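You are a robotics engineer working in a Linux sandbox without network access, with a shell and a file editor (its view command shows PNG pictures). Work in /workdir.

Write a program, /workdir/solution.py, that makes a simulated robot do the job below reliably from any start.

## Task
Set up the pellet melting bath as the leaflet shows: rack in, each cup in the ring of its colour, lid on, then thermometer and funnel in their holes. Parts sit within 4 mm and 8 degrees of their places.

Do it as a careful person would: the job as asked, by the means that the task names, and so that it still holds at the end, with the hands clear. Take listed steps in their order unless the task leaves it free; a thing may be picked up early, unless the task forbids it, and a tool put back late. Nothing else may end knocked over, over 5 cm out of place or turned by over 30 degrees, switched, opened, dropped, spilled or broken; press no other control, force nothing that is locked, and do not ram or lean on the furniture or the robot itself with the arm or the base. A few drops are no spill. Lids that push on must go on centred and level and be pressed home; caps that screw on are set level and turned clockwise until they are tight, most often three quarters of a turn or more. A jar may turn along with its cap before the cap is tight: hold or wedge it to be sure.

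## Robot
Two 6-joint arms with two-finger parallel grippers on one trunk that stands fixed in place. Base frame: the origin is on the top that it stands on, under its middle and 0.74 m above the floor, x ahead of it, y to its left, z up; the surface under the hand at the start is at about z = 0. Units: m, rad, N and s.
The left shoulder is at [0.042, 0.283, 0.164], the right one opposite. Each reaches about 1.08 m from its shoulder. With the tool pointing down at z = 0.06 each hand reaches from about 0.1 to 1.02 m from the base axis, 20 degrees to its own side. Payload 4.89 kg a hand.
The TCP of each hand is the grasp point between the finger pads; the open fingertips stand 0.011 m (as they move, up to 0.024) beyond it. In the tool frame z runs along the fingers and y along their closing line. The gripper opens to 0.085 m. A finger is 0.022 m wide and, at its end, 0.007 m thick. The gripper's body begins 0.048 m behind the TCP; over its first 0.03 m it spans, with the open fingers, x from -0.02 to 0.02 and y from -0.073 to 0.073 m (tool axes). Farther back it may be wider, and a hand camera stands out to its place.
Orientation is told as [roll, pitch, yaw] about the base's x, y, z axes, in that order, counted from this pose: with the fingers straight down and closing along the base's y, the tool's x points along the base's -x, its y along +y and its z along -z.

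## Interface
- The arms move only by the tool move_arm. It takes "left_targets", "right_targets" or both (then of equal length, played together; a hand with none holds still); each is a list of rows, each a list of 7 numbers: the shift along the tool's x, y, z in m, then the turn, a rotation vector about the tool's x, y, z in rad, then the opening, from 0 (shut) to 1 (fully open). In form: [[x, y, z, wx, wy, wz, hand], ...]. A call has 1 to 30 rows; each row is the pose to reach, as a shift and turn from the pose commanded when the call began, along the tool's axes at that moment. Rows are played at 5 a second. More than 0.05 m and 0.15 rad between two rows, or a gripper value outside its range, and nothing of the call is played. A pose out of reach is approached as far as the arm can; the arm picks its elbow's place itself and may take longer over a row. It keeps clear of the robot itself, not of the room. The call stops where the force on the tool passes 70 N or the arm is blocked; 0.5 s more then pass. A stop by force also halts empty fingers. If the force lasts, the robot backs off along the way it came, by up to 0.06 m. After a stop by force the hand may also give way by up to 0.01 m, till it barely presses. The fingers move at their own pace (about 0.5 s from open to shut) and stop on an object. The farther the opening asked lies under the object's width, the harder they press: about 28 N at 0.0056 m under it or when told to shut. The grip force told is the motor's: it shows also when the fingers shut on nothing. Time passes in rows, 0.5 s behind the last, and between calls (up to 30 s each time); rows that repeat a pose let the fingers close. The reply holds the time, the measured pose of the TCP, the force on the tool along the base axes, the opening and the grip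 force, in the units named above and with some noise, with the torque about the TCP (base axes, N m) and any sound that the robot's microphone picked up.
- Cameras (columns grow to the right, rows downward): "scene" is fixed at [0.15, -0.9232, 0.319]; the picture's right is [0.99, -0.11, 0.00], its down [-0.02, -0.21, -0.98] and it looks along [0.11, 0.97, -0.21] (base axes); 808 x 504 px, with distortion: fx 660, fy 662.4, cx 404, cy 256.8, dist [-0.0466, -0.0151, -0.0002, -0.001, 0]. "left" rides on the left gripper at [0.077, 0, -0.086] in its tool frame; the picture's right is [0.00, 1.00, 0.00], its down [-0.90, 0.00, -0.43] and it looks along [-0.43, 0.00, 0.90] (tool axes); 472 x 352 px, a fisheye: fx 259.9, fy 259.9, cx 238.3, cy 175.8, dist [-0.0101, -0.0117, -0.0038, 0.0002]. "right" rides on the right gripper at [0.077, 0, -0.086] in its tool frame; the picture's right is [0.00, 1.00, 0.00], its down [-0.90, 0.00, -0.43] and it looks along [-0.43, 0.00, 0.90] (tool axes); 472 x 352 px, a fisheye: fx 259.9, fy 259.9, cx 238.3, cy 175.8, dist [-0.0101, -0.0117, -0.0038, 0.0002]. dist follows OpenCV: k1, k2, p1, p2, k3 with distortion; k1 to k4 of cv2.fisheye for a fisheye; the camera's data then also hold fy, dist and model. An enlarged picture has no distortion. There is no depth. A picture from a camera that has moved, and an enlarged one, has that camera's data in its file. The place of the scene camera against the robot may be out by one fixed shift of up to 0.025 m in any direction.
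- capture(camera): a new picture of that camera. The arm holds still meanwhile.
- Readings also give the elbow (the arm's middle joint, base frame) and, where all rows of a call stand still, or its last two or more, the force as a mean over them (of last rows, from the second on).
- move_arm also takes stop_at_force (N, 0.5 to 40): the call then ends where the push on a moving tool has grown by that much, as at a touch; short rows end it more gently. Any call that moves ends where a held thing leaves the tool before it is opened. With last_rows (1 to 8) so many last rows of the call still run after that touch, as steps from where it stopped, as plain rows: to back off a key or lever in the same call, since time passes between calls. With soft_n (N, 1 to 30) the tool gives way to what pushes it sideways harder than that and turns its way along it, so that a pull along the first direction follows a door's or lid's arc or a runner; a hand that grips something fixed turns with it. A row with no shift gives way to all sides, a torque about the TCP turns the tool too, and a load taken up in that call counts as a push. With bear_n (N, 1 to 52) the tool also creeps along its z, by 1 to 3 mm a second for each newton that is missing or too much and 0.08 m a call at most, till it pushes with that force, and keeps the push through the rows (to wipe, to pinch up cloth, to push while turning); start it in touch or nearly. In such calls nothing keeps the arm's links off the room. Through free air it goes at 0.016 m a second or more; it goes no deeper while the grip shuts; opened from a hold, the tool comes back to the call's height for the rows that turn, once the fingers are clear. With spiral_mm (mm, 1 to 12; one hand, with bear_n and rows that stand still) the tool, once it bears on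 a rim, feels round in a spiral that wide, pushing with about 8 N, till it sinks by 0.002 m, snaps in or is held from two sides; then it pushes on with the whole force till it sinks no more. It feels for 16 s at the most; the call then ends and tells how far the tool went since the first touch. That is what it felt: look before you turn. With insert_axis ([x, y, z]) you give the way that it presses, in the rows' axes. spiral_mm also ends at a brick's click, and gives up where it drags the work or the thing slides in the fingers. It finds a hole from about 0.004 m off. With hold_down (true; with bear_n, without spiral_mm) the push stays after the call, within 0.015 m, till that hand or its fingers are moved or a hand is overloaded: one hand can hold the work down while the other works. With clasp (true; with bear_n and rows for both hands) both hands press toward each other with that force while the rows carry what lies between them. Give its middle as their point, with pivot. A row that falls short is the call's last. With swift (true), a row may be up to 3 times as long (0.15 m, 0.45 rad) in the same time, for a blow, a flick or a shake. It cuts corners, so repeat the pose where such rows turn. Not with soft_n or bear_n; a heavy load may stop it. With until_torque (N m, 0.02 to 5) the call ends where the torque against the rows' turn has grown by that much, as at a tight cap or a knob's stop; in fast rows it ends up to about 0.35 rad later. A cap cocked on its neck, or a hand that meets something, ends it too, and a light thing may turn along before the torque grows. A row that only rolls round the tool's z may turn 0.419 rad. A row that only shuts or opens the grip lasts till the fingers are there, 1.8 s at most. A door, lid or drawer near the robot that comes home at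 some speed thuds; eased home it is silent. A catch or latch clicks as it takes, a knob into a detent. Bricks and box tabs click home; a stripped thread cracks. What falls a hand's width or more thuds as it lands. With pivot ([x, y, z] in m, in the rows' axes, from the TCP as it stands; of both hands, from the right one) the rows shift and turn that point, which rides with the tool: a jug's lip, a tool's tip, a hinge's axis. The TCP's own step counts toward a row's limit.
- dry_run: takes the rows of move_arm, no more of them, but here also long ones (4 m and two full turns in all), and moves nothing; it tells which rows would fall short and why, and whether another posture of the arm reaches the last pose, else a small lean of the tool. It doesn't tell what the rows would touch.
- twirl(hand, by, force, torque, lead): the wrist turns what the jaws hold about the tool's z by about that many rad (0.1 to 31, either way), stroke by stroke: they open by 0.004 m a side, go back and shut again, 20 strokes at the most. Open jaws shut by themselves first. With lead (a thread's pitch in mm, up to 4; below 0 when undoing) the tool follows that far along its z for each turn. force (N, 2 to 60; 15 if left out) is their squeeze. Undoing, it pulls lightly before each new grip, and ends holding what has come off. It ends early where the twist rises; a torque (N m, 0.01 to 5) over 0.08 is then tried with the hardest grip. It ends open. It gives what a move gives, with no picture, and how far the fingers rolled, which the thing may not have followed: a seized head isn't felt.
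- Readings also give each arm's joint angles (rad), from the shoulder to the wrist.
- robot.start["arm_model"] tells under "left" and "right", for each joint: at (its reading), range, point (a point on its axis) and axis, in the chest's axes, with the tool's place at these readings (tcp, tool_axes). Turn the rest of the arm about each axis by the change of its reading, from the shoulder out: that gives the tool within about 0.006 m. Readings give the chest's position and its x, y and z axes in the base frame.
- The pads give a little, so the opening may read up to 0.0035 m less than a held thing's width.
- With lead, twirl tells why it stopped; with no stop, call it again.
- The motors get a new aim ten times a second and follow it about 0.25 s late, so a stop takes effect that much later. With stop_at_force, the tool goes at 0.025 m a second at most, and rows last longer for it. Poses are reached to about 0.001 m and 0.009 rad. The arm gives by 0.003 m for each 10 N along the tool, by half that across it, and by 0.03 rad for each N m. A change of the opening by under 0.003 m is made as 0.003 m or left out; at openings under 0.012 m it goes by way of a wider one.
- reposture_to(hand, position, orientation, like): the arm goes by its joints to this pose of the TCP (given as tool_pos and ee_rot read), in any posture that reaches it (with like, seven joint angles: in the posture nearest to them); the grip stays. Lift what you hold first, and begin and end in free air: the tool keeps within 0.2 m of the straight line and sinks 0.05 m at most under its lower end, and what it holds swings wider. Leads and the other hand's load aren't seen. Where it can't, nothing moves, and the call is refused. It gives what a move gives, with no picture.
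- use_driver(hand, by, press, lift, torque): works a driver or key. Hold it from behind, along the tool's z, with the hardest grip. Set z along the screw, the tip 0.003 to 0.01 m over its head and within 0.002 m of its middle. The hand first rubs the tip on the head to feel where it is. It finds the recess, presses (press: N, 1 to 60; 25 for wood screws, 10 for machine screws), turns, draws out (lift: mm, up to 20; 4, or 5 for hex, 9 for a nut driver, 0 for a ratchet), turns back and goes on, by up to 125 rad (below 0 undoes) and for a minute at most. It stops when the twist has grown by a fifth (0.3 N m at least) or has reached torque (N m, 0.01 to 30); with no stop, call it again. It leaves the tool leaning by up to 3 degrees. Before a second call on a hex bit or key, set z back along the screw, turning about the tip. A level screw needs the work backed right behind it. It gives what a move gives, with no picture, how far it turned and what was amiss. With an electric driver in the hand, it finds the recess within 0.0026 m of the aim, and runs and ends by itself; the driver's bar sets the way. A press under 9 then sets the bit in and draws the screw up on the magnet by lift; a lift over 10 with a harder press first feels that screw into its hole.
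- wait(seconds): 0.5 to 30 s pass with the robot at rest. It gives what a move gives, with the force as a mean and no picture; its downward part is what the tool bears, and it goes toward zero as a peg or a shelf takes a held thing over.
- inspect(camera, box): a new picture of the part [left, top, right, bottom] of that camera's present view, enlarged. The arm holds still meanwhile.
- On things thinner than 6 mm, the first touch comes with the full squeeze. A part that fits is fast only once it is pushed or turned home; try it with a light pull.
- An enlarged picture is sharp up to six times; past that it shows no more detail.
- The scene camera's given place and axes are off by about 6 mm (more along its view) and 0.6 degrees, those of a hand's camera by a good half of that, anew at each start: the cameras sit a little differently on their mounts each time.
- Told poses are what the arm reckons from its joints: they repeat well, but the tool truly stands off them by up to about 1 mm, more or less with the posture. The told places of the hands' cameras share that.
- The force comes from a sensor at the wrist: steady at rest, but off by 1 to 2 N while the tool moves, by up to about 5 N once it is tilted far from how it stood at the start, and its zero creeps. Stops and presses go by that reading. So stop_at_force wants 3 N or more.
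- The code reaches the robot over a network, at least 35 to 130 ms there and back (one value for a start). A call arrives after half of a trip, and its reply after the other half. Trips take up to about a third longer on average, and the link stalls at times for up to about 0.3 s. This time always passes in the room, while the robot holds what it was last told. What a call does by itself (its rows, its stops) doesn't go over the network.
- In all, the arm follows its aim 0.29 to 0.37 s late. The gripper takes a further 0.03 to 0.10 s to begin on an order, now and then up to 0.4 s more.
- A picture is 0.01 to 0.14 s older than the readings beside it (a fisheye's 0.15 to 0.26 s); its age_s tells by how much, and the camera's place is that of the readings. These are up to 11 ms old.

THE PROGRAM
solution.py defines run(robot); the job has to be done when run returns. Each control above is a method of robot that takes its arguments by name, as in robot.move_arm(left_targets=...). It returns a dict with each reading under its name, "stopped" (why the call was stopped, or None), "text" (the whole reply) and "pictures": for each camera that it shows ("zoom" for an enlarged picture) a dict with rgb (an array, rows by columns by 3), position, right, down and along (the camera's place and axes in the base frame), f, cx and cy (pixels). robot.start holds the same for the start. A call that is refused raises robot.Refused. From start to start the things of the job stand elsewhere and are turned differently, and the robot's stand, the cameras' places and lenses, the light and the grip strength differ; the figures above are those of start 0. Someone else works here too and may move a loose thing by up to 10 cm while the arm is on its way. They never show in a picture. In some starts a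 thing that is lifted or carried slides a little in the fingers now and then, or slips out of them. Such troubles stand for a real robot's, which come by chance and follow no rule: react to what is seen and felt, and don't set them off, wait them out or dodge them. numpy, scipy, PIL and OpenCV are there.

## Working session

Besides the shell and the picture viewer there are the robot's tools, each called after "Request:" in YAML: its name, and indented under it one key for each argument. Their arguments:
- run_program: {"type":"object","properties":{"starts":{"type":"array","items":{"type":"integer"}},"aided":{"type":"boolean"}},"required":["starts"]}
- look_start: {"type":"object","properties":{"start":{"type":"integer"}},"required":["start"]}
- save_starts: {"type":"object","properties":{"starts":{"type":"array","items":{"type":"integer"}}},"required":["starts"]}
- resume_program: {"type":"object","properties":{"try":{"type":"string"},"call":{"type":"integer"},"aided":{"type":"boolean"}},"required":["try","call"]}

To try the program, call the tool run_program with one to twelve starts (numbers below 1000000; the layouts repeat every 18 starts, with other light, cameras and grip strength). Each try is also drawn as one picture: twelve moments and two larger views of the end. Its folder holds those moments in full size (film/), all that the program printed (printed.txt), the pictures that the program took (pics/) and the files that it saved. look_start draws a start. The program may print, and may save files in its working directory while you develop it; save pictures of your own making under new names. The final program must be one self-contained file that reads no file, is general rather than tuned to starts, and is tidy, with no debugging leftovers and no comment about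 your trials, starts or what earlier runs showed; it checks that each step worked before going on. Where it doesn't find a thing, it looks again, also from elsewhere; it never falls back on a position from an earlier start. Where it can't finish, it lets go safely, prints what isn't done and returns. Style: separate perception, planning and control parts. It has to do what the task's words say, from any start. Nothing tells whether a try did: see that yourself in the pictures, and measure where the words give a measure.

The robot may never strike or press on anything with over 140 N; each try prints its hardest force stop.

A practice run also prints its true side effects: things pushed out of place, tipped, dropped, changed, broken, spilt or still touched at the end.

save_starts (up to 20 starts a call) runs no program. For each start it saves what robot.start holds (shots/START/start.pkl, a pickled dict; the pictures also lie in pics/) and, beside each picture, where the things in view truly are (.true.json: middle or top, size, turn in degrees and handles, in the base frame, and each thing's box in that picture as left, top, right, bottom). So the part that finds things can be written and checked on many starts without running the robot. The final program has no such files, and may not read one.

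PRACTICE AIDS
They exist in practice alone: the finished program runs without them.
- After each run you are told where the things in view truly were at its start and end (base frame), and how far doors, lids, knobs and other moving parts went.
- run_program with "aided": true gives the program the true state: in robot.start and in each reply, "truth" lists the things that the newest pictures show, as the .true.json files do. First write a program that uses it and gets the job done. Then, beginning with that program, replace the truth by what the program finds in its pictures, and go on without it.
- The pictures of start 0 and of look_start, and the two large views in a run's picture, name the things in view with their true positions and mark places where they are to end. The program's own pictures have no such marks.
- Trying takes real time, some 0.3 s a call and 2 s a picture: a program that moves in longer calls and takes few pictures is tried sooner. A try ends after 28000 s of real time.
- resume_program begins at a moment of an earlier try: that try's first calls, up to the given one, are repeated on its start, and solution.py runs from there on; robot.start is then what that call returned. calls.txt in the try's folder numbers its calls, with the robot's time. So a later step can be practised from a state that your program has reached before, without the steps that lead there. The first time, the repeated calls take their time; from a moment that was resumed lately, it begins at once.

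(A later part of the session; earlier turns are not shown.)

```bash
cd /workdir && cat src/40_control.py src/50_job.py
```

```text
# ======================================================================================
# Control
# ======================================================================================

class Rig:
    """The two arms, their grippers and their cameras."""

    def __init__(self, robot):
        self.robot, self.readings = robot, robot.start
        self.arms = {hand: ArmModel(robot.start["arm_model"][hand], robot.start["chest position"]) for hand in HANDS}
        self.cameras = {hand: Camera(robot.start["pictures"][hand]) for hand in HANDS}
        self.openings = {hand: FULL_OPENING for hand in HANDS}

    def tool(self, hand):
        return pose_of(self.readings[f"{hand}_tool_pos"], tool_axes(*self.readings[f"{hand}_ee_rot"]))

    def joints(self, hand):
        return np.delete(self.readings[f"{hand}_joint angles"], 2)

    def width(self, hand):
        return self.readings[f"{hand}_gripper_width"]

    def is_at(self, hand, pose, shift, angle):
        gap = pose_gap(self.tool(hand), pose, np.zeros(3))
        return np.linalg.norm(gap[:3]) < shift and np.linalg.norm(gap[3:]) < angle

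    def targets(self, hand, poses):
        """The rows of a call through some poses. Their turns run on past half a turn."""
        back, opening = inverse(self.tool(hand)), min(self.openings[hand] / FULL_OPENING, 1.0)
        rows, vector = [], np.zeros(3)
        for pose in poses:
            short = turn_vector((back @ pose)[:3, :3])
            vector = min(short, short - 2 * np.pi * unit(short), key=lambda option: np.linalg.norm(option - vector))
            rows.append([*(back @ pose)[:3, 3].tolist(), *vector.tolist(), opening])
        return {f"{hand}_targets": rows}

    def play(self, hand, poses, **options):
        """One call through the given poses; returns why it stopped early, if it did."""
        try:
            self.readings = self.robot.move_arm(**self.targets(hand, poses), **options)
        except self.robot.Refused as refusal:
            raise Setback(f"a move was refused: {refusal}") from None
        return self.readings["stopped"]

    def out_of_reach(self, hand, poses):
        """The numbers of those poses of a path that the robot says it would fall short of."""
        try:
            told = re.search(r"fall short: rows? ([\d, ]+)", self.robot.dry_run(**self.targets(hand, poses))["text"])
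        except self.robot.Refused:
            return set()
        return {int(number) - 1 for number in re.findall(r"\d+", told.group(1))} if told else set()

    def follow(self, hand, path, step=0.035):
        """Go along a path, easing in and out, by at most step metres a row."""
        poses = [self.tool(hand), *path]
        gaps = [pose_gap(a, b, np.zeros(3)) for a, b in zip(poses, poses[1:])]
        efforts = np.cumsum([0] + [max(np.linalg.norm(gap[:3]) / step, np.linalg.norm(gap[3:]) / 0.11, 1e-6)
                                   for gap in gaps])
        ends = np.linspace(0, efforts[-1], int(efforts[-1] / 22) + 2)
        for first, last in zip(ends, ends[1:]):
            rows = np.arange(1, int(last - first) + 5)
            speeds = np.minimum(np.minimum(rows, rows[::-1]), 3.5)
            places = np.interp(first + (last - first) * np.cumsum(speeds) / speeds.sum(), efforts, range(len(poses)))
            cells = np.minimum(places.astype(int), len(path) - 1)
            leg = [blend(poses[i], poses[i + 1], place - i) for i, place in zip(cells, places)]
            stopped = self.play(hand, leg + leg[-1:] * 2)
            if stopped or not self.is_at(hand, leg[-1], 6 * MM, 3 * DEG):
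                raise Setback(f"the {hand} arm didn't get through: {stopped or 'it fell short'}")

    def feel(self, hand, target, force, step):
        """Go straight toward a pose until the hand meets something; returns why it stopped, if it did."""
        poses = straight(self.tool(hand), target, step)
        for leg in np.array_split(poses, len(poses) // 30 + 1):
            stopped = self.play(hand, leg, stop_at_force=force)
            if stopped:
                return stopped
        return None if self.is_at(hand, target, 4 * MM, 3 * DEG) else "it fell short"

    def press(self, hand, force, rows, **options):
        """Bear straight down with a force for some rows."""
        tool = self.tool(hand)
        return self.play(hand, [tool] * rows, bear_n=force, insert_axis=(-UP @ tool[:3, :3]).tolist(), **options)

    def set_opening(self, hand, opening):
        self.openings[hand] = float(np.clip(opening, 0, FULL_OPENING))
        self.play(hand, [self.tool(hand)] * 2)

    def grip(self, hand, width):
        self.set_opening(hand, width - 8 * MM)

    def holds(self, hand, width):
        """Is something of about this width between the pads?"""
        return max(width - 6 * MM, 1.2 * MM) < self.width(hand) < width + 3 * MM

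    def view(self, hand, picture):
        arms = [solid for side in HANDS for solid in self.arms[side].solids(self.joints(side), side != hand)]
        return View(picture, self.cameras[hand], self.width(hand), Obstacles(arms))

    def wide(self, hand):
        return self.view(hand, self.robot.capture(camera=hand)["pictures"][hand])

    def close(self, hand, points):
        """An enlarged view of some points; a wide one if they fill most of it."""
        box = self.cameras[hand].box_around(self.tool(hand), points)
        return self.view(hand, self.robot.inspect(camera=hand, box=box)["pictures"]["zoom"]) if box else self.wide(hand)


# ======================================================================================
# The job
# ======================================================================================

# Poses for wide views of the whole table, as (x, y, z, pitch, yaw); a second search uses the second set.
SURVEYS = [
    {"right": [(0.35, -0.40, 0.37, 15, 0), (0.35, -0.14, 0.37, 15, 0)],
     "left": [(0.35, 0.08, 0.37, 15, 0), (0.35, 0.34, 0.37, 15, 0)]},
    {"right": [(0.44, -0.52, 0.39, 15, 0), (0.44, -0.27, 0.39, 18, 0), (0.3, -0.1, 0.37, 0, 0)],
     "left": [(0.44, -0.03, 0.39, 18, 0), (0.44, 0.22, 0.39, 18, 0), (0.42, 0.48, 0.39, 15, 0)]}]
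# Views of the bath that show how a camera sits, as (yaw toward the other hand, pitch, distance).
CALIBRATION_VIEWS = [(0, 18, 0.25), (-90, -20, 0.26), (90, -10, 0.31)]
SEARCH_ORDER = ["lid", "rack", "funnel", "thermometer", *sorted(CUPS, key=lambda name: name == "white cup")]
MOST_STEPS = 60


class Job:
    def __init__(self, robot):
        self.rig, self.scene = Rig(robot), Scene()
        self.planner = Planner(self.rig.arms, self.scene)
        self.hand = HANDS[0]
        self.transfer = self.held = self.aim = None
        self.calibrated = self.sure = False
        self.failed_searches = 0

    # ---- moving and looking

    def skin(self, hand):
        """The points of a hand and of what it holds, in its tool frame."""
        skin = hand_skin(round(max(self.rig.width(hand), self.rig.openings[hand]), 3))
        loaded = self.held is not None and hand == self.transfer.hand
        return np.vstack([skin, apply(self.held, MODELS[self.transfer.name].skin)]) if loaded else skin

    def move(self, hand, target):
        carried = [self.transfer.name] if self.held is not None else []
        room = self.planner.room(hand, *carried, other_joints=self.rig.joints(other_hand(hand)))
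        for path in room.routes(self.rig.tool(hand), target, self.skin(hand)):
            if not self.rig.out_of_reach(hand, thinned(path, 24)):
                self.hand = hand
                return self.rig.follow(hand, path, 0.025 if carried else 0.04)
        raise Setback(f"the {hand} hand finds no clear way")

    def park(self, hand):
        if not self.rig.is_at(hand, self.planner.parks[hand], 0.01, 5 * DEG):
            self.move(hand, self.planner.parks[hand])

    def travel(self, hand, target, opening=None):
        """Bring a hand to a pose, with the other one out of the way."""
        self.park(other_hand(hand))
        if opening is not None:
            self.rig.openings[hand] = opening
        self.move(hand, target)

    def go_straight(self, hand, *targets, step=0.02):
        poses = [self.rig.tool(hand), *targets]
        self.rig.follow(hand, [pose for a, b in zip(poses, targets) for pose in straight(a, b)], step)

    def look_at(self, hand, name):
        return self.rig.close(hand, apply(self.scene.poses[name], MODELS[name].skin))

    def check_around(self, view, *without):
        """Make sure that the things in a wide view are still where they were."""
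        gone = [name for name in self.scene.poses
                if name not in (*without, "board", "leaflet") and self.scene.is_gone(name, [view])]
        if gone:
            raise Setback(f"something has moved: {', '.join(gone)}")

    # ---- finding the things

    def wide_views(self):
        views = []
        for hand, places in SURVEYS[self.failed_searches % len(SURVEYS)].items():
            for x, y, z, pitch, yaw in places:
                self.travel(hand, pose_of((x, y, z), tool_axes(0, pitch * DEG, yaw * DEG)), FULL_OPENING)
                views += [self.rig.wide(hand),
                          self.rig.close(hand, np.array([(0.12, y - 0.15, 0.03), (0.48, y + 0.15, 0.03)]))]
        return views

    def calibrate_cameras(self, views):
        """Find the bath, and from closer views of it how the cameras sit and see colours."""
        own = {hand: [view for view in views if view.camera is self.rig.cameras[hand]] for hand in HANDS}
        for hand in HANDS:
            self.rig.cameras[hand].balance([view for view in own[hand] if view.fisheye])
        for view in views:
            view.develop()
        self.find_bath(Search(views))
        self.scene.poses["board"] = self.scene.poses["bath"]
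        self.find_leaflet(views)
        for hand in HANDS:
            bath, side = self.scene.poses["bath"], self.planner.arms[hand].side
            for yaw, pitch, distance in CALIBRATION_VIEWS:
                self.travel(hand, self.planner.clear_view(hand, apply(bath, BATH.mark), side * yaw * DEG,
                                                          pitch * DEG, distance), FULL_OPENING)
                own[hand].append(self.look_at(hand, "bath"))
            self.scene.poses["bath"] = calibrate(self.rig.cameras[hand], own[hand], bath)
        self.scene.poses["board"] = fit_pose(BOARD, self.scene.poses["bath"], views, STANDING, 8 * MM)
        self.scene.poses["leaflet"] = fit_pose(LEAFLET, self.scene.poses["leaflet"], views, STANDING, 8 * MM)
        self.calibrated = True

    def find_bath(self, search):
        sighting = search.bath()
        if sighting.score < 0.25:
            self.failed_searches += 1
            raise Setback("the bath isn't in sight")
        self.scene.relocate("bath", sighting.pose)

    def find_leaflet(self, views):
        behind = apply(self.scene.poses["board"], (0, 0.23, -BOARD_TOP))
        self.scene.poses["leaflet"] = search_standing("leaflet", [v for v in views if v.fisheye], behind, 150).pose

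    def study(self, name):
        """Look at a part closely from two sides; True if it is there."""
        model, views = MODELS[name], []
        hand, viewpoints = self.planner.viewpoints(name)
        spot = apply(self.scene.poses[name], model.mark)
        for tool in viewpoints:
            self.travel(hand, tool, FULL_OPENING)
            reach = np.linalg.norm(model.skin - model.mark, axis=1).max()
            views.append(self.rig.close(hand, circle(spot, reach, "plain").points))
        sighting = best_fit(name, views, spot, self.scene.obstacles(name))
        sighting = self.scene.settle(name, sighting, views)
        self.scene.poses[name] = sighting.pose
        return sighting.score > 0.42

    def find_part(self, name, search):
        seated = self.scene.in_a_seat(name, search.views)
        taken = self.scene.taken(name, self.failed_searches % 3 < 2)
        for sighting in [seated] if seated else search.part(name, self.scene.obstacles(name), taken)[:3]:
            if sighting.score > 0.2:
                near = nearest_views(search.views, apply(sighting.pose, MODELS[name].mark))
                score, self.scene.poses[name] = seated or self.scene.settle(name, sighting, near)
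                if seated or score > SURE and is_level(self.scene.poses[name]) or self.study(name):
                    self.scene.judge(name)
                    return
        self.scene.forget(name)

    def survey(self):
        """Look over the whole table, and search for all that isn't where it was believed to be."""
        views = self.wide_views()
        if not self.calibrated:
            self.calibrate_cameras(views)
        search = Search(views)
        if self.scene.is_gone("bath", views):
            self.find_bath(search)
        if self.scene.is_gone("leaflet", views):
            self.find_leaflet(views)
        for name in [name for name in PARTS if name in self.scene.poses and self.scene.is_gone(name, views)]:
            self.scene.forget(name)
        for name in SEARCH_ORDER:
            if name not in self.scene.poses:
                self.find_part(name, search)
        for name in PARTS:
            if name in self.scene.poses and name not in self.scene.seated:
                self.scene.judge(name)
        missing = [name for name in PARTS if name not in self.scene.poses]
        if missing:
            self.failed_searches += 1
            if self.failed_searches % 3:
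                raise Setback(f"not in sight: {', '.join(missing)}")
        self.sure = True

    # ---- picking and placing

    def sight(self, hand, name):
        """Refine a part's pose from where the hand is; returns the view."""
        view = self.look_at(hand, name)
        if not self.scene.track(name, [view]):
            self.scene.forget(name)
            raise Setback(f"the {name} isn't where it should be")
        return view

    def confirm(self, hand, name):
        """See where a part is and whether that is its place, and that nothing near it has moved."""
        view = self.sight(hand, name)
        self.scene.judge(name)
        self.check_around(view if view.fisheye else self.rig.wide(hand), name)

    def approach(self, transfer):
        """Come up to a part with open fingers, watching it; returns the way to it if it still fits."""
        name, hand = transfer.name, transfer.hand
        hold = inverse(self.scene.poses[name]) @ transfer.pick.tool
        self.travel(hand, transfer.pick.behind, transfer.pick.opening)
        self.confirm(hand, name)
        reach = self.planner.picking(transfer, hold)
        if reach is None or name in self.scene.seated:
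            return None
        self.go_straight(hand, reach.behind, shifted(reach.tool, -35 * MM * reach.tool[:3, 2]))
        self.sight(hand, name)
        nearer = self.planner.picking(transfer, hold)
        if nearer is None:
            self.go_straight(hand, reach.behind)
        return nearer

    def pick(self, transfer):
        name, hand, width = transfer.name, transfer.hand, transfer.grasp.width
        reach = self.approach(transfer)
        if reach is None:
            return
        self.go_straight(hand, shifted(reach.tool, -30 * MM * reach.tool[:3, 2]))
        if self.rig.feel(hand, reach.tool, 6, 5 * MM):
            raise Setback(f"the hand met something on its way to the {name}")
        self.rig.grip(hand, width)
        if not self.rig.holds(hand, width):
            raise Setback(f"the fingers missed the {name}")
        self.scene.unseat(name)
        self.transfer, self.held = transfer, inverse(self.rig.tool(hand)) @ self.scene.poses[name]
        swing_ = 1 if tilt_of(self.scene.poses[name]) < 5 * DEG else 4
        self.go_straight(hand, reach.above, step=0.012)
        self.look_at_load(swing_)

    def check_grip(self):
        if not self.rig.holds(self.hand, self.transfer.grasp.width):
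            raise Setback(f"the {self.transfer.name} has left the hand")

    def look_at_load(self, swing_=0.3):
        """See how the part lies in the hand now; returns the view, and whether it was made out there."""
        self.check_grip()
        name, tool = self.transfer.name, self.rig.tool(self.hand)
        self.scene.poses[name] = tool @ self.held
        view = self.look_at(self.hand, name)
        held = self.scene.track_held(name, tool, self.held, view, swing_)
        if held is not None:
            self.held, self.scene.poses[name] = held, tool @ held
        return view, held is not None

    def sight_seat(self, swing_):
        """Measure the held part and what is to carry it, with the one camera."""
        name, support = self.transfer.name, SEATS[self.transfer.name][0]
        view, seen = self.look_at_load(swing_)
        if not seen:
            raise Setback(f"the {name} can't be made out in the hand")
        if not self.scene.track(support, [view] if view.fisheye else [view, self.look_at(self.hand, support)]):
            raise Setback(f"the {support} isn't where it was")

    def line_up(self, target, height):
        """Bring the held part to a height straight above a target, looking again after each large correction."""
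        for _ in range(4):
            reach = self.planner.placing(self.transfer, target, self.held)
            entry, tool = shifted(reach.tool, height * UP), self.rig.tool(self.hand)
            near = self.rig.is_at(self.hand, entry, 1.5 * MM, 1 * DEG)
            self.go_straight(self.hand, shifted(entry, max(0.0, (tool - entry)[2, 3]) * UP), entry)
            if near:
                break
            self.look_at_load()
        return reach

    def lower(self, tool, beyond):
        """Lower the held part until it touches; returns how far above its target it is then."""
        now = self.rig.tool(self.hand)
        self.rig.feel(self.hand, shifted(now, ((tool - now)[2, 3] - beyond) * UP), 6, 2.5 * MM)
        self.check_grip()
        return (self.rig.tool(self.hand) - tool)[2, 3]

    def release(self, reach, target):
        """Let go, draw back and see where the part has come to rest."""
        name, hand = self.transfer.name, self.transfer.hand
        self.rig.set_opening(hand, reach.opening)
        self.held, self.scene.poses[name] = None, target
        self.go_straight(hand, shifted(self.rig.tool(hand), (reach.behind - reach.tool)[:3, 3]), step=0.02)
        self.rig.set_opening(hand, FULL_OPENING)
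        self.confirm(hand, name)

    def seat(self):
        """Put the held part in its place; if it lands beside it, look again and then feel for the way in."""
        name, hand = self.transfer.name, self.transfer.hand
        for attempt in range(4):
            lookout = self.planner.placing(self.transfer, self.scene.goal(name), self.held).above
            self.travel(hand, lookout if MODELS[name].round else shifted(lookout, 0.02 * UP - 0.045 * lookout[:3, 0]))
            self.sight_seat(4 if attempt else 0.3)
            reach = self.line_up(self.scene.goal(name), ENTRIES[name] + 8 * MM)
            height = self.lower(reach.tool, 5 * MM)
            if height > ENTRIES[name] - 5 * MM > 5 * MM and attempt:
                self.rig.press(hand, 10, 3, spiral_mm=4)
                height = self.lower(reach.tool, 5 * MM)
            if height < (7 if MODELS[name].round else 3) * MM:
                return self.release(reach, self.scene.goal(name))
            self.go_straight(hand, shifted(self.rig.tool(hand), (reach.above - self.rig.tool(hand))[2, 3] * UP))
        raise Setback(f"the {name} doesn't go in")

    def put_down(self, target):
        """Put the held part down at a free place."""
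        self.travel(self.transfer.hand, self.planner.placing(self.transfer, target, self.held).above)
        self.look_at_load()
        reach = self.line_up(target, 15 * MM)
        self.lower(reach.tool, 15 * MM)
        self.release(reach, target)

    def rehearse(self, transfer):
        """Ask the robot whether it can follow a transfer; returns the tool pose that is the trouble, if any."""
        hand, pick, place = transfer.hand, transfer.pick, transfer.place
        self.park(other_hand(hand))
        path = []
        for reach, way, poses in zip((pick, place), self.planner.ways(transfer, self.rig.tool(hand)),
                                     ((pick.behind, pick.tool, pick.above), (place.above, place.tool, place.behind))):
            if way is None:
                return reach.tool
            path += thinned(way, 10) + list(poses)
            if max(self.rig.out_of_reach(hand, path), default=-1) >= len(path) - len(poses):
                return reach.tool
        return None

    def plan(self, name, goal):
        """The best next transfer of a part that the robot can follow; None if there is none."""
        for _ in range(12):
            transfer = self.planner.next_transfer(name, goal)
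            trouble = None if transfer is None else self.rehearse(transfer)
            if trouble is None:
                return transfer
            self.planner.shunned[transfer.hand].append((trouble, 8))
        return None

    def advance(self, name):
        """Bring a part, or first a part that is in its way, one transfer nearer to its place."""
        if name not in self.scene.poses:
            raise Setback(f"the {name} hasn't been found")
        blockers = self.scene.blockers(name)
        transfer = self.plan(blockers[0], None) if blockers else self.plan(name, self.scene.goal(name))
        neighbour = self.scene.neighbour(name)
        transfer = transfer or neighbour and self.plan(neighbour, None)
        if transfer is None:
            self.scene.forget(name)
            self.failed_searches += 1
            raise Setback(f"there is no safe way to move the {name}")
        self.aim = transfer.pick.tool
        self.pick(transfer)
        self.aim = transfer.place.tool
        if self.held is not None and transfer.final:
            self.seat()
        elif self.held is not None:
            self.put_down(transfer.target)

    # ---- setbacks

    def set_aside(self):
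        """Put down a part that is still in the hand after a setback."""
        name = self.transfer.name
        store = [self.scene.poses["board"] @ STORES[name]] if name in STORES else []
        for target in chain((target for stages in self.planner.stages(name) for _, target in stages), store):
            try:
                self.planner.placing(self.transfer, target, self.held)
            except Setback:
                continue
            return self.put_down(target)
        raise Setback(f"there is no place to put the {name} down")

    def back_off(self):
        """Get the working hand out from between the things, with its part if it still has it."""
        hand, tool = self.hand, self.rig.tool(self.hand)
        if self.held is not None and self.rig.holds(hand, self.transfer.grasp.width):
            rise = TRAVEL_HEIGHT + 0.015 - apply(tool, self.skin(hand))[:, 2].min()
            self.rig.feel(hand, shifted(tool, max(rise, 0.01) * UP), 20, 5 * MM)
            return
        if self.held is not None:
            self.scene.forget(self.transfer.name)
            self.held = self.aim = None
        if self.rig.width(hand) > self.rig.openings[hand] + 1 * MM or self.rig.openings[hand] < 0.01:
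            self.rig.set_opening(hand, self.rig.width(hand) + 12 * MM)
        if tool[2, 3] < 0.16:
            self.rig.feel(hand, shifted(tool, -0.09 * tool[:3, 2]), 20, 5 * MM)

    def step(self):
        """Do the next thing that is needed; False when nothing is left."""
        waiting = [name for name in PARTS if name not in self.scene.seated]
        if self.held is not None:
            self.set_aside()
        elif not self.sure:
            self.survey()
        elif waiting:
            self.advance(waiting[0])
        return bool(waiting)

    def let_go(self):
        """Lower a part that is still in the hand onto what is under it, and open."""
        tool = self.rig.tool(self.hand)
        self.rig.feel(self.hand, shifted(tool, (0.02 - tool[2, 3]) * UP), 5, 3 * MM)
        self.rig.set_opening(self.hand, self.rig.width(self.hand) + 12 * MM)
        self.held = None
        self.back_off()

    def recover(self, setback):
        """Get clear, and see to it that the next plan starts from a new look and differs from the last."""
        print(f"Setback: {setback}")
        self.sure = False
        with suppress(Setback):
            self.back_off()
        if self.aim is not None:
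            self.planner.shunned[self.hand].append((self.aim, 0.8))

    def do(self):
        for hand in HANDS:
            tool = self.rig.tool(hand)
            with suppress(Setback):
                self.go_straight(hand, shifted(tool, max(0.0, 0.42 - tool[2, 3]) * UP), step=0.04)
        for _ in range(MOST_STEPS):
            self.aim = None
            try:
                if not self.step():
                    break
            except Setback as setback:
                self.recover(setback)
        if self.held is not None:
            with suppress(Setback):
                self.let_go()
        for hand in (self.hand, other_hand(self.hand)):
            with suppress(Setback):
                self.park(hand)
        waiting = [name for name in PARTS if name not in self.scene.seated]
        print(f"Not in place: {', '.join(waiting)}" if waiting else "The bath is set up.")


def run(robot):
    Job(robot).do()
```

```bash
cd /workdir && cat src/24_scene.py src/22_search.py
```

```text
STANDING = doubt((10, 10, 0.3), (0.05, 0.05, 6))
RESTING = doubt(4, 2.5)


def is_level(pose):
    return tilt_of(pose) < 0.5 * DEG


def levelled(model, pose, height):
    """The pose upright with its foot at a height, and its mark above the same place."""
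    return level_pose((*apply(pose, model.mark)[:2], height), yaw_of(pose))


def misplacement(model, pose, goal):
    """How far a thing's middle is from its place, and by what angle it is off."""
    gap = pose_gap(pose, goal, model.skin.mean(0))
    angle = angle_between(pose[:3, 2], goal[:3, 2]) if model.round else np.linalg.norm(gap[3:])
    return np.linalg.norm(gap[:3]), angle


class Scene:
    """Where the things are believed to be, and which parts sit in their places."""

    def __init__(self):
        self.poses, self.seated = {}, set()

    def solids(self, *without):
        solids = [TABLE, *TRUNK]
        if "board" in self.poses:
            solids += placed([WALL, *NEIGHBOURS], self.poses["board"])
        for name, pose in self.poses.items():
            if name not in without:
                solids += placed(MODELS[name].solids, pose)
        return solids

    def obstacles(self, *without):
        return Obstacles(self.solids(*without))

    def taken(self, name, with_neighbours):
        """The space in which a part need not be looked for."""
        tall = [solid._replace(half=solid.half + 0.2 * UP) for solid in placed(NEIGHBOURS, self.poses["board"])]
        return Obstacles(self.solids(name) + (tall if with_neighbours else []))

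    def goal(self, name):
        """A part's pose in its place; None as long as what carries it isn't in place itself."""
        support, seat = SEATS[name]
        return self.poses[support] @ seat if support == "bath" or support in self.seated else None

    def relocate(self, name, pose):
        """Note a thing's new pose; the parts that sit in it have gone along."""
        for part in self.seated:
            if SEATS[part][0] == name:
                self.relocate(part, pose @ inverse(self.poses[name]) @ self.poses[part])
        self.poses[name] = pose

    def forget(self, name):
        self.poses.pop(name, None)
        self.unseat(name)

    def unseat(self, name):
        self.seated.discard(name)
        for other, (support, _) in SEATS.items():
            if support == name:
                self.unseat(other)

    def judge(self, name):
        """Note whether a part sits in its place, with a margin on what the job allows."""
        goal = self.goal(name)
        shift, angle = (1, 1) if goal is None else misplacement(MODELS[name], self.poses[name], goal)
        if shift < 3.2 * MM and angle < 5 * DEG:
            self.seated.add(name)
        else:
            self.unseat(name)
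        return name in self.seated

    def refit(self, name, pose, views):
        """Fit a thing anew near a pose; one that stands level stays so. The score is None if it is out of view."""
        model, others = MODELS[name], self.obstacles(name)
        pose = fit_pose(model, pose, views, STANDING if is_level(pose) else RESTING, 5 * MM, others)
        return Sighting(agreement(model, pose, views, others), pose)

    def track(self, name, views):
        """Refine a thing's pose from close views, tilting it if they insist; False if they don't show it there."""
        model, pose = MODELS[name], self.poses[name]
        best = self.refit(name, pose, views)
        if name in PARTS and is_level(pose) and best.score is not None:
            # Leaning on a rim, one side of the part is raised and the other one isn't.
            sides = [apply(pose, 2 * model.skin.mean(0) - heading(angle * DEG) * model.skin.max(0))
                     for angle in range(0, 360, 90)]
            tilted = [self.refit(name, turned(pose, 5 * DEG * unit(np.cross(UP, side - pose[:3, 3])), side), views)
                      for side in (sides if best.score < CLEAR else ())]
            best = max([best] + [entry for entry in tilted if (entry.score or 0) > best.score + 0.1],
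                       key=lambda entry: entry.score)
        if (best.score or 0) > LIKELY:
            self.poses[name] = best.pose
        return (best.score or 0) > LIKELY

    def track_held(self, name, tool, held, view, swing_):
        """A held part's pose in the tool frame, or None. It may have slid, and swung by some degrees."""
        model, others, axes, before = MODELS[name], self.obstacles(name), tool[:3, :3], tool @ held

        def best_from(starts, spread):
            prior = doubt((4, 1, 4), (0.5, spread, spread / 2), axes)
            poses = [fit_pose(model, start, [view], prior, 3 * MM, others) for start in starts]
            costs = [np.dot((4, 0.3), misplacement(model, pose, before)) for pose in poses]
            return max((Sighting((agreement(model, pose, [view], others) or 0) - cost, pose)
                        for pose, cost in zip(poses, costs)), key=lambda sighting: sighting.score)

        best = best_from([turned(shifted(before, -slide * UP), angle * DEG * axes[:, 1], tool[:3, 3])
                          for slide in (0, 5 * MM) for angle in np.arange(-(swing_ // 2), swing_ // 2 + 1) * 2.5],
                         swing_)
        if best.score < SURE:
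            attitudes = [axes @ turn((0, a * DEG, b * DEG)) @ held[:3, :3] for a in range(-42, 43, 6)
                         for b in ((0,) if model.round else range(-16, 17, 4))]
            shifts = grid_of(span(9, 3), [0], span(15, 3)).reshape(-1, 3) @ axes.T
            rough = rough_poses(model, [view], apply(before, model.mark), attitudes, shifts, 2 * MM)
            other = best_from([pose for _, pose in rough], 5)
            best = other if other.score > best.score + 0.1 else best
        return inverse(tool) @ best.pose if best.score > 0.3 else None

    def is_gone(self, name, views):
        """Do wide views show the place of a thing, but not the thing?"""
        model, pose, others = MODELS[name], self.poses[name], self.obstacles(name)
        views = [view for view in nearest_views(views, apply(pose, model.mark))
                 if visible_share(model, pose, view, others) > 0.6]
        if not views or agreement(model, pose, views, others) > 0.45:
            return False
        sighting = self.refit(name, pose, views)
        return (sighting.score or 0) < 0.28 or misplacement(model, sighting.pose, pose)[0] > 5 * MM

    def stands(self, name):
        """The holes and seats in which a part may stand."""
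        store = [self.poses["board"] @ STORES[name]] if name in STORES else []
        goal = self.goal(name)
        return store if goal is None else [goal] + store

    def in_a_seat(self, name, views):
        """The sighting of a part in its place or in the holder, if it is there."""
        model = MODELS[name]
        for seat in self.stands(name):
            sighting = self.refit(name, seat, nearest_views(views, apply(seat, model.mark)) or views)
            if (sighting.score or 0) > 0.45 and misplacement(model, sighting.pose, seat)[0] < 4 * MM:
                return sighting
        return None

    def settle(self, name, sighting, views):
        """A nearly upright part is taken to stand level on what is under it, if the pictures allow that."""
        model, pose = MODELS[name], sighting.pose
        if tilt_of(pose) < (10 if model.round else 2) * DEG:
            heights = [self.ground(apply(pose, model.mark))] + [
                seat[2, 3] for seat in self.stands(name)
                if np.linalg.norm((seat - pose)[:2, 3]) < (0.1 if name in CUPS else 0.01)]
            level = [self.refit(name, levelled(model, pose, height), views)
                     for height in heights if abs(height - pose[2, 3]) < 12 * MM]
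            best = max(level, key=lambda entry: entry.score or 0, default=None)
            if best and (best.score or 0) > sighting.score - (0.1 if name in CUPS else 0.04):
                return best
        return sighting

    def blockers(self, name):
        """The loose parts that lie above a part or in the way to its place."""
        model, goal = MODELS[name], self.goal(name)
        swept = Obstacles([solid for pose in (self.poses[name], goal) if pose is not None
                           for height in np.arange(6, 90, 4) * MM
                           for solid in placed(model.solids, shifted(pose, height * UP))])
        return [other for other in PARTS if other != name and other in self.poses and other not in self.seated
                and swept.clearances(apply(self.poses[other], MODELS[other].skin)).min() < -1 * MM]

    def neighbour(self, name):
        """The nearest loose part, if there is one within a hand's width."""
        body = Obstacles(placed(MODELS[name].solids, self.poses[name]))
        gaps = {other: body.clearances(apply(self.poses[other], MODELS[other].skin), 0.1).min()
                for other in PARTS if other != name and other in self.poses and other not in self.seated}
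        return min((other for other in gaps if gaps[other] < 0.07), key=gaps.get, default=None)

    def ground(self, place):
        """The height of the board or the table at a place."""
        local = apply(inverse(self.poses["board"]), (*place[:2], BOARD_TOP / 2))
        return BOARD_TOP if BOARD.body.distances(local)[0, 0] < 0 else 0.0

    def resting_pose(self, name, place, axes):
        """A part's pose with its middle above a place, resting on the ground."""
        skin = MODELS[name].skin @ axes.T
        return pose_of((*(place - skin.mean(0)[:2]), self.ground(place) - skin[:, 2].min()), axes)

    def free_places(self, name, count=5):
        """Level places with room around them to put a part down, those near it first."""
        places = grid_of(np.arange(0.2, 0.5, 0.02), np.arange(-0.46, 0.62, 0.02)).reshape(-1, 2)
        size = np.linalg.norm(np.ptp(MODELS[name].skin, axis=0)) / 2
        slab = BOARD.solids[0]._replace(half=np.r_[BOARD.solids[0].half[:2], 1])
        edge = Obstacles(placed([slab], self.poses["board"])).distances(np.c_[places, 0 * places[:, 0]])[0]
        upright = [solid._replace(half=solid.half + (0, 0, 0.1)) for solid in self.solids("board", name)[1:]
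                   + placed(BOARD.solids[1:], self.poses["board"])]
        room = Obstacles(upright).clearances(np.c_[places, 0 * places[:, 0] + 0.04], 1) - size
        costs = np.linalg.norm(places - self.poses[name][:2, 3], axis=1) + 6 * np.maximum(0.06 - room, 0)
        chosen = []
        for i in np.argsort(costs):
            if (len(chosen) < count and room[i] > 0.01 and abs(edge[i]) > size + 0.005
                    and all(np.linalg.norm(places[i] - place) > 0.07 for place in chosen)):
                chosen.append(places[i])
        return chosen

class PaintMap:
    """How strongly wide views agree on each paint at each point above the table."""

    STEP = 5 * MM

    def __init__(self, views):
        self.points = grid_of(np.arange(0.04, 0.66, self.STEP), np.arange(-0.72, 0.56, self.STEP),
                              np.arange(0.015, 0.125, 0.01))
        total, weights = 0, 0
        for view in views:
            cells = view.cells(self.points)
            steepness = -unit(self.points - view.eye)[..., 2]
            weight = (view.free[cells] * steepness ** 4).astype(np.float32)[..., None]
            total, weights = total + weight * view.shares[cells], weights + weight
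        self.shares = total / (weights + 0.15)

    def share(self, paint, point):
        near = np.linalg.norm(self.points - point, axis=-1) < 15 * MM
        return float(self.shares[near][:, PAINT_INDEX[paint]].mean()) if near.any() else 0.0

    def spots(self, model, others, count):
        """The likeliest places of a model's mark, outside of known solids."""
        share = self.shares[..., PAINT_INDEX[model.paint]] ** 2
        size = model.mark_radius / self.STEP
        strength = (ndimage.gaussian_filter(share, (0.5 * size, 0.5 * size, 0.7))
                    - 0.8 * ndimage.gaussian_filter(share, (1.3 * size, 1.3 * size, 0.7)))
        peaks = (strength == ndimage.maximum_filter(strength, (5, 5, 5))) & (strength > 0.015)
        points = self.points[peaks][np.argsort(-strength[peaks])]
        chosen = []
        for point in points:
            if (len(chosen) < count and others.clearances(point)[0] > 0.2 * model.mark_radius
                    and all(np.linalg.norm((point - p) * (1, 1, 0.4)) > 0.015 for p in chosen)):
                chosen.append(point)
        return chosen


def cup_spots(views):
    """Where wide views show a circle as wide and as high as a standing cup's rim, the clearest first."""
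    step = 1.5 * MM
    points = grid_of(np.arange(0.04, 0.66, step), np.arange(-0.72, 0.56, step), [0.066])[:, :, 0]
    total, weights = 0, 0.15
    for view in views:
        colours = view.colours(points)
        dx, dy = (cv2.Sobel(colours, -1, *order) / (0.25 + colours.mean(2, keepdims=True)) for order in ((0, 1), (1, 0)))
        bearing = np.stack([(dx * dx - dy * dy).sum(2), 2 * (dx * dy).sum(2)]) / ((dx * dx + dy * dy).sum(2) + 0.4)
        weight = view.sees(points) * unit(view.eye - points)[..., 2] ** 4
        total, weights = total + weight * bearing, weights + weight
    x, y = np.mgrid[-16:17, -16:17] * step
    ring, angle = np.exp(-0.5 * ((np.hypot(x, y) - 18.5 * MM) / step) ** 2), 2 * np.arctan2(y, x)
    strength = sum(cv2.filter2D(layer / weights, -1, ring * wave(angle) / ring.sum())
                   for layer, wave in zip(total, (np.cos, np.sin)))
    peaks = (strength == ndimage.maximum_filter(strength, 17)) & (strength > 0.12)
    return points[peaks][np.argsort(-strength[peaks])] - 25 * MM * UP


def directions(tilts, step):
    """Axes for a round thing at the given tilts from upright, about step degrees apart."""
    found = []
    for tilt in np.multiply(tilts, DEG):
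        count = max(1, round(360 * np.sin(tilt) / step))
        found += [turn(tilt * heading(k * 2 * np.pi / count)) for k in range(count)]
    return found


def yaws(first, last, step):
    return [turn(angle * DEG * UP) for angle in np.arange(first, last, step)]


ATTITUDES = {"bath": yaws(-180, 0, 4), "leaflet": yaws(-120, -59, 3), "rack": yaws(0, 360, 4), "lid": yaws(0, 360, 4),
             "thermometer": directions((0, 17, 35, 53, 70, 85, 100), 15),
             "funnel": directions((0, 25, 50, 72, 90), 20),
             **{name: directions((0, 30, 60, 90), 25) for name in CUPS}}


def nearest_views(views, point, count=3):
    """The views that show a point best."""
    showing = [view for view in views if view.sees(point)]
    return sorted(showing, key=lambda view: view.pixel_size(point) / unit(view.eye - point)[2] ** 2)[:count]


def rough_poses(model, views, spot, attitudes, shifts, margin, count=3):
    """Try a model at each attitude and shift of its mark from a spot; the best (score, pose) first."""
    tried = []
    for axes in attitudes:
        pose = pose_of(spot - axes @ model.mark, axes)
        total = seen = 1e-9
        for view in views:
            outline = seen_outline(model, pose, view)
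            outline = subset(outline, slice(None, None, 1 + len(outline.points) // 70))
            points = outline.points + shifts[:, None]
            inner, outer = (view.cells(points + s * margin * outline.outward) for s in (-1, 1))
            evidence = edge_evidence(colour_step(view.rgb[inner], view.rgb[outer]),
                                     view.shares[(*inner, outline.paint)], view.shares[(*outer, outline.paint)],
                                     outline.paint)
            weight = view.free[outer] * np.where(outline.paint == PAINT_INDEX["steel"], 0.3, 1.0)
            total, seen = total + (evidence * weight).sum(1), seen + weight.sum(1) + 5
        scores = total / seen
        tried.append((float(np.max(scores)), shifted(pose, shifts[np.argmax(scores)])))
    return sorted(tried, key=lambda entry: -entry[0])[:count]


def overlap(model, pose, others):
    """How deep a thing at this pose would be in the table or in other things; below 0 it floats."""
    core = np.linspace(0, model.skin[:, 2].max(), 12)[:, None] * UP
    radii = -model.body.distances(core).min(0)
    return max(-others.clearances(apply(pose, model.skin)).min(), (radii - others.clearances(apply(pose, core))).max())


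Sighting = namedtuple("Sighting", "score pose")
NEARBY = grid_of(span(8, 4), span(8, 4), span(16, 8)).reshape(-1, 3)
LOOSE = doubt(15, 12)
CLEAR, SURE, LIKELY = 0.68, 0.58, 0.38


def best_fit(name, views, spot, others, attitudes=None):
    """The pose near a spot that explains the pictures best."""
    model = MODELS[name]
    found = []
    for _, pose in rough_poses(model, views, spot, attitudes or ATTITUDES[name], NEARBY, 2.5 * MM):
        pose = fit_pose(model, pose, views, LOOSE, 5 * MM, others)
        penalty = 30 * max(0.0, overlap(model, pose, others) - 5 * MM)
        shown = min(1.0, max(visible_share(model, pose, view, others) for view in views) / 0.55)
        found.append(Sighting((agreement(model, pose, views, others) or 0) * shown ** 2 - penalty, pose))
    return max(found, key=lambda sighting: sighting.score)


def search_standing(name, views, spot, reach):
    """A large thing that stands level, within reach millimetres of a spot."""
    model = MODELS[name]
    shifts = grid_of(span(reach, 7), span(reach, 7), [0]).reshape(-1, 3)
    found = []
    for _, pose in rough_poses(model, views, spot, ATTITUDES[name], shifts, 5 * MM):
        pose = fit_pose(model, pose, views, doubt((30, 30, 0.3), (0.05, 0.05, 10)), 10 * MM)
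        found.append(Sighting(agreement(model, pose, views) or 0, pose))
    return max(found, key=lambda sighting: sighting.score)


class Search:
    """Looks for things anywhere in a set of wide views."""

    def __init__(self, views):
        self.views, self.paints = views, PaintMap([view for view in views if view.fisheye])
        self.rims = cup_spots(views)

    def bath(self):
        spots = self.paints.spots(BATH, Obstacles([TABLE]), 2)
        found = [search_standing("bath", nearest_views(self.views, spot) or self.views,
                                 np.r_[spot[:2], BOARD_TOP] + BATH.mark, 63) for spot in spots]
        return max(found, key=lambda sighting: sighting.score, default=Sighting(0, None))

    def part(self, name, others, taken):
        """Where a part may be outside of the space that is taken, the likeliest first."""
        model = MODELS[name]
        trials = [(spot, ATTITUDES[name]) for spot in self.paints.spots(model, taken, 6)]
        if name in CUPS:
            paint = model.lathe.paints[0]
            trials = [(spot, [np.eye(3)]) for spot in self.rims
                      if taken.clearances(spot)[0] > 12 * MM and self.paints.share(paint, spot) > 0.2][:6] + trials
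        found = []
        for spot, attitudes in trials:
            near = nearest_views(self.views, spot)
            if near and all(np.linalg.norm(apply(s.pose, model.mark) - spot) > 0.02 or s.score < 0.4 for s in found):
                found.append(best_fit(name, near, spot, others, attitudes))
                if found[-1].score > SURE:
                    break
        return sorted(found, key=lambda sighting: -sighting.score)
```

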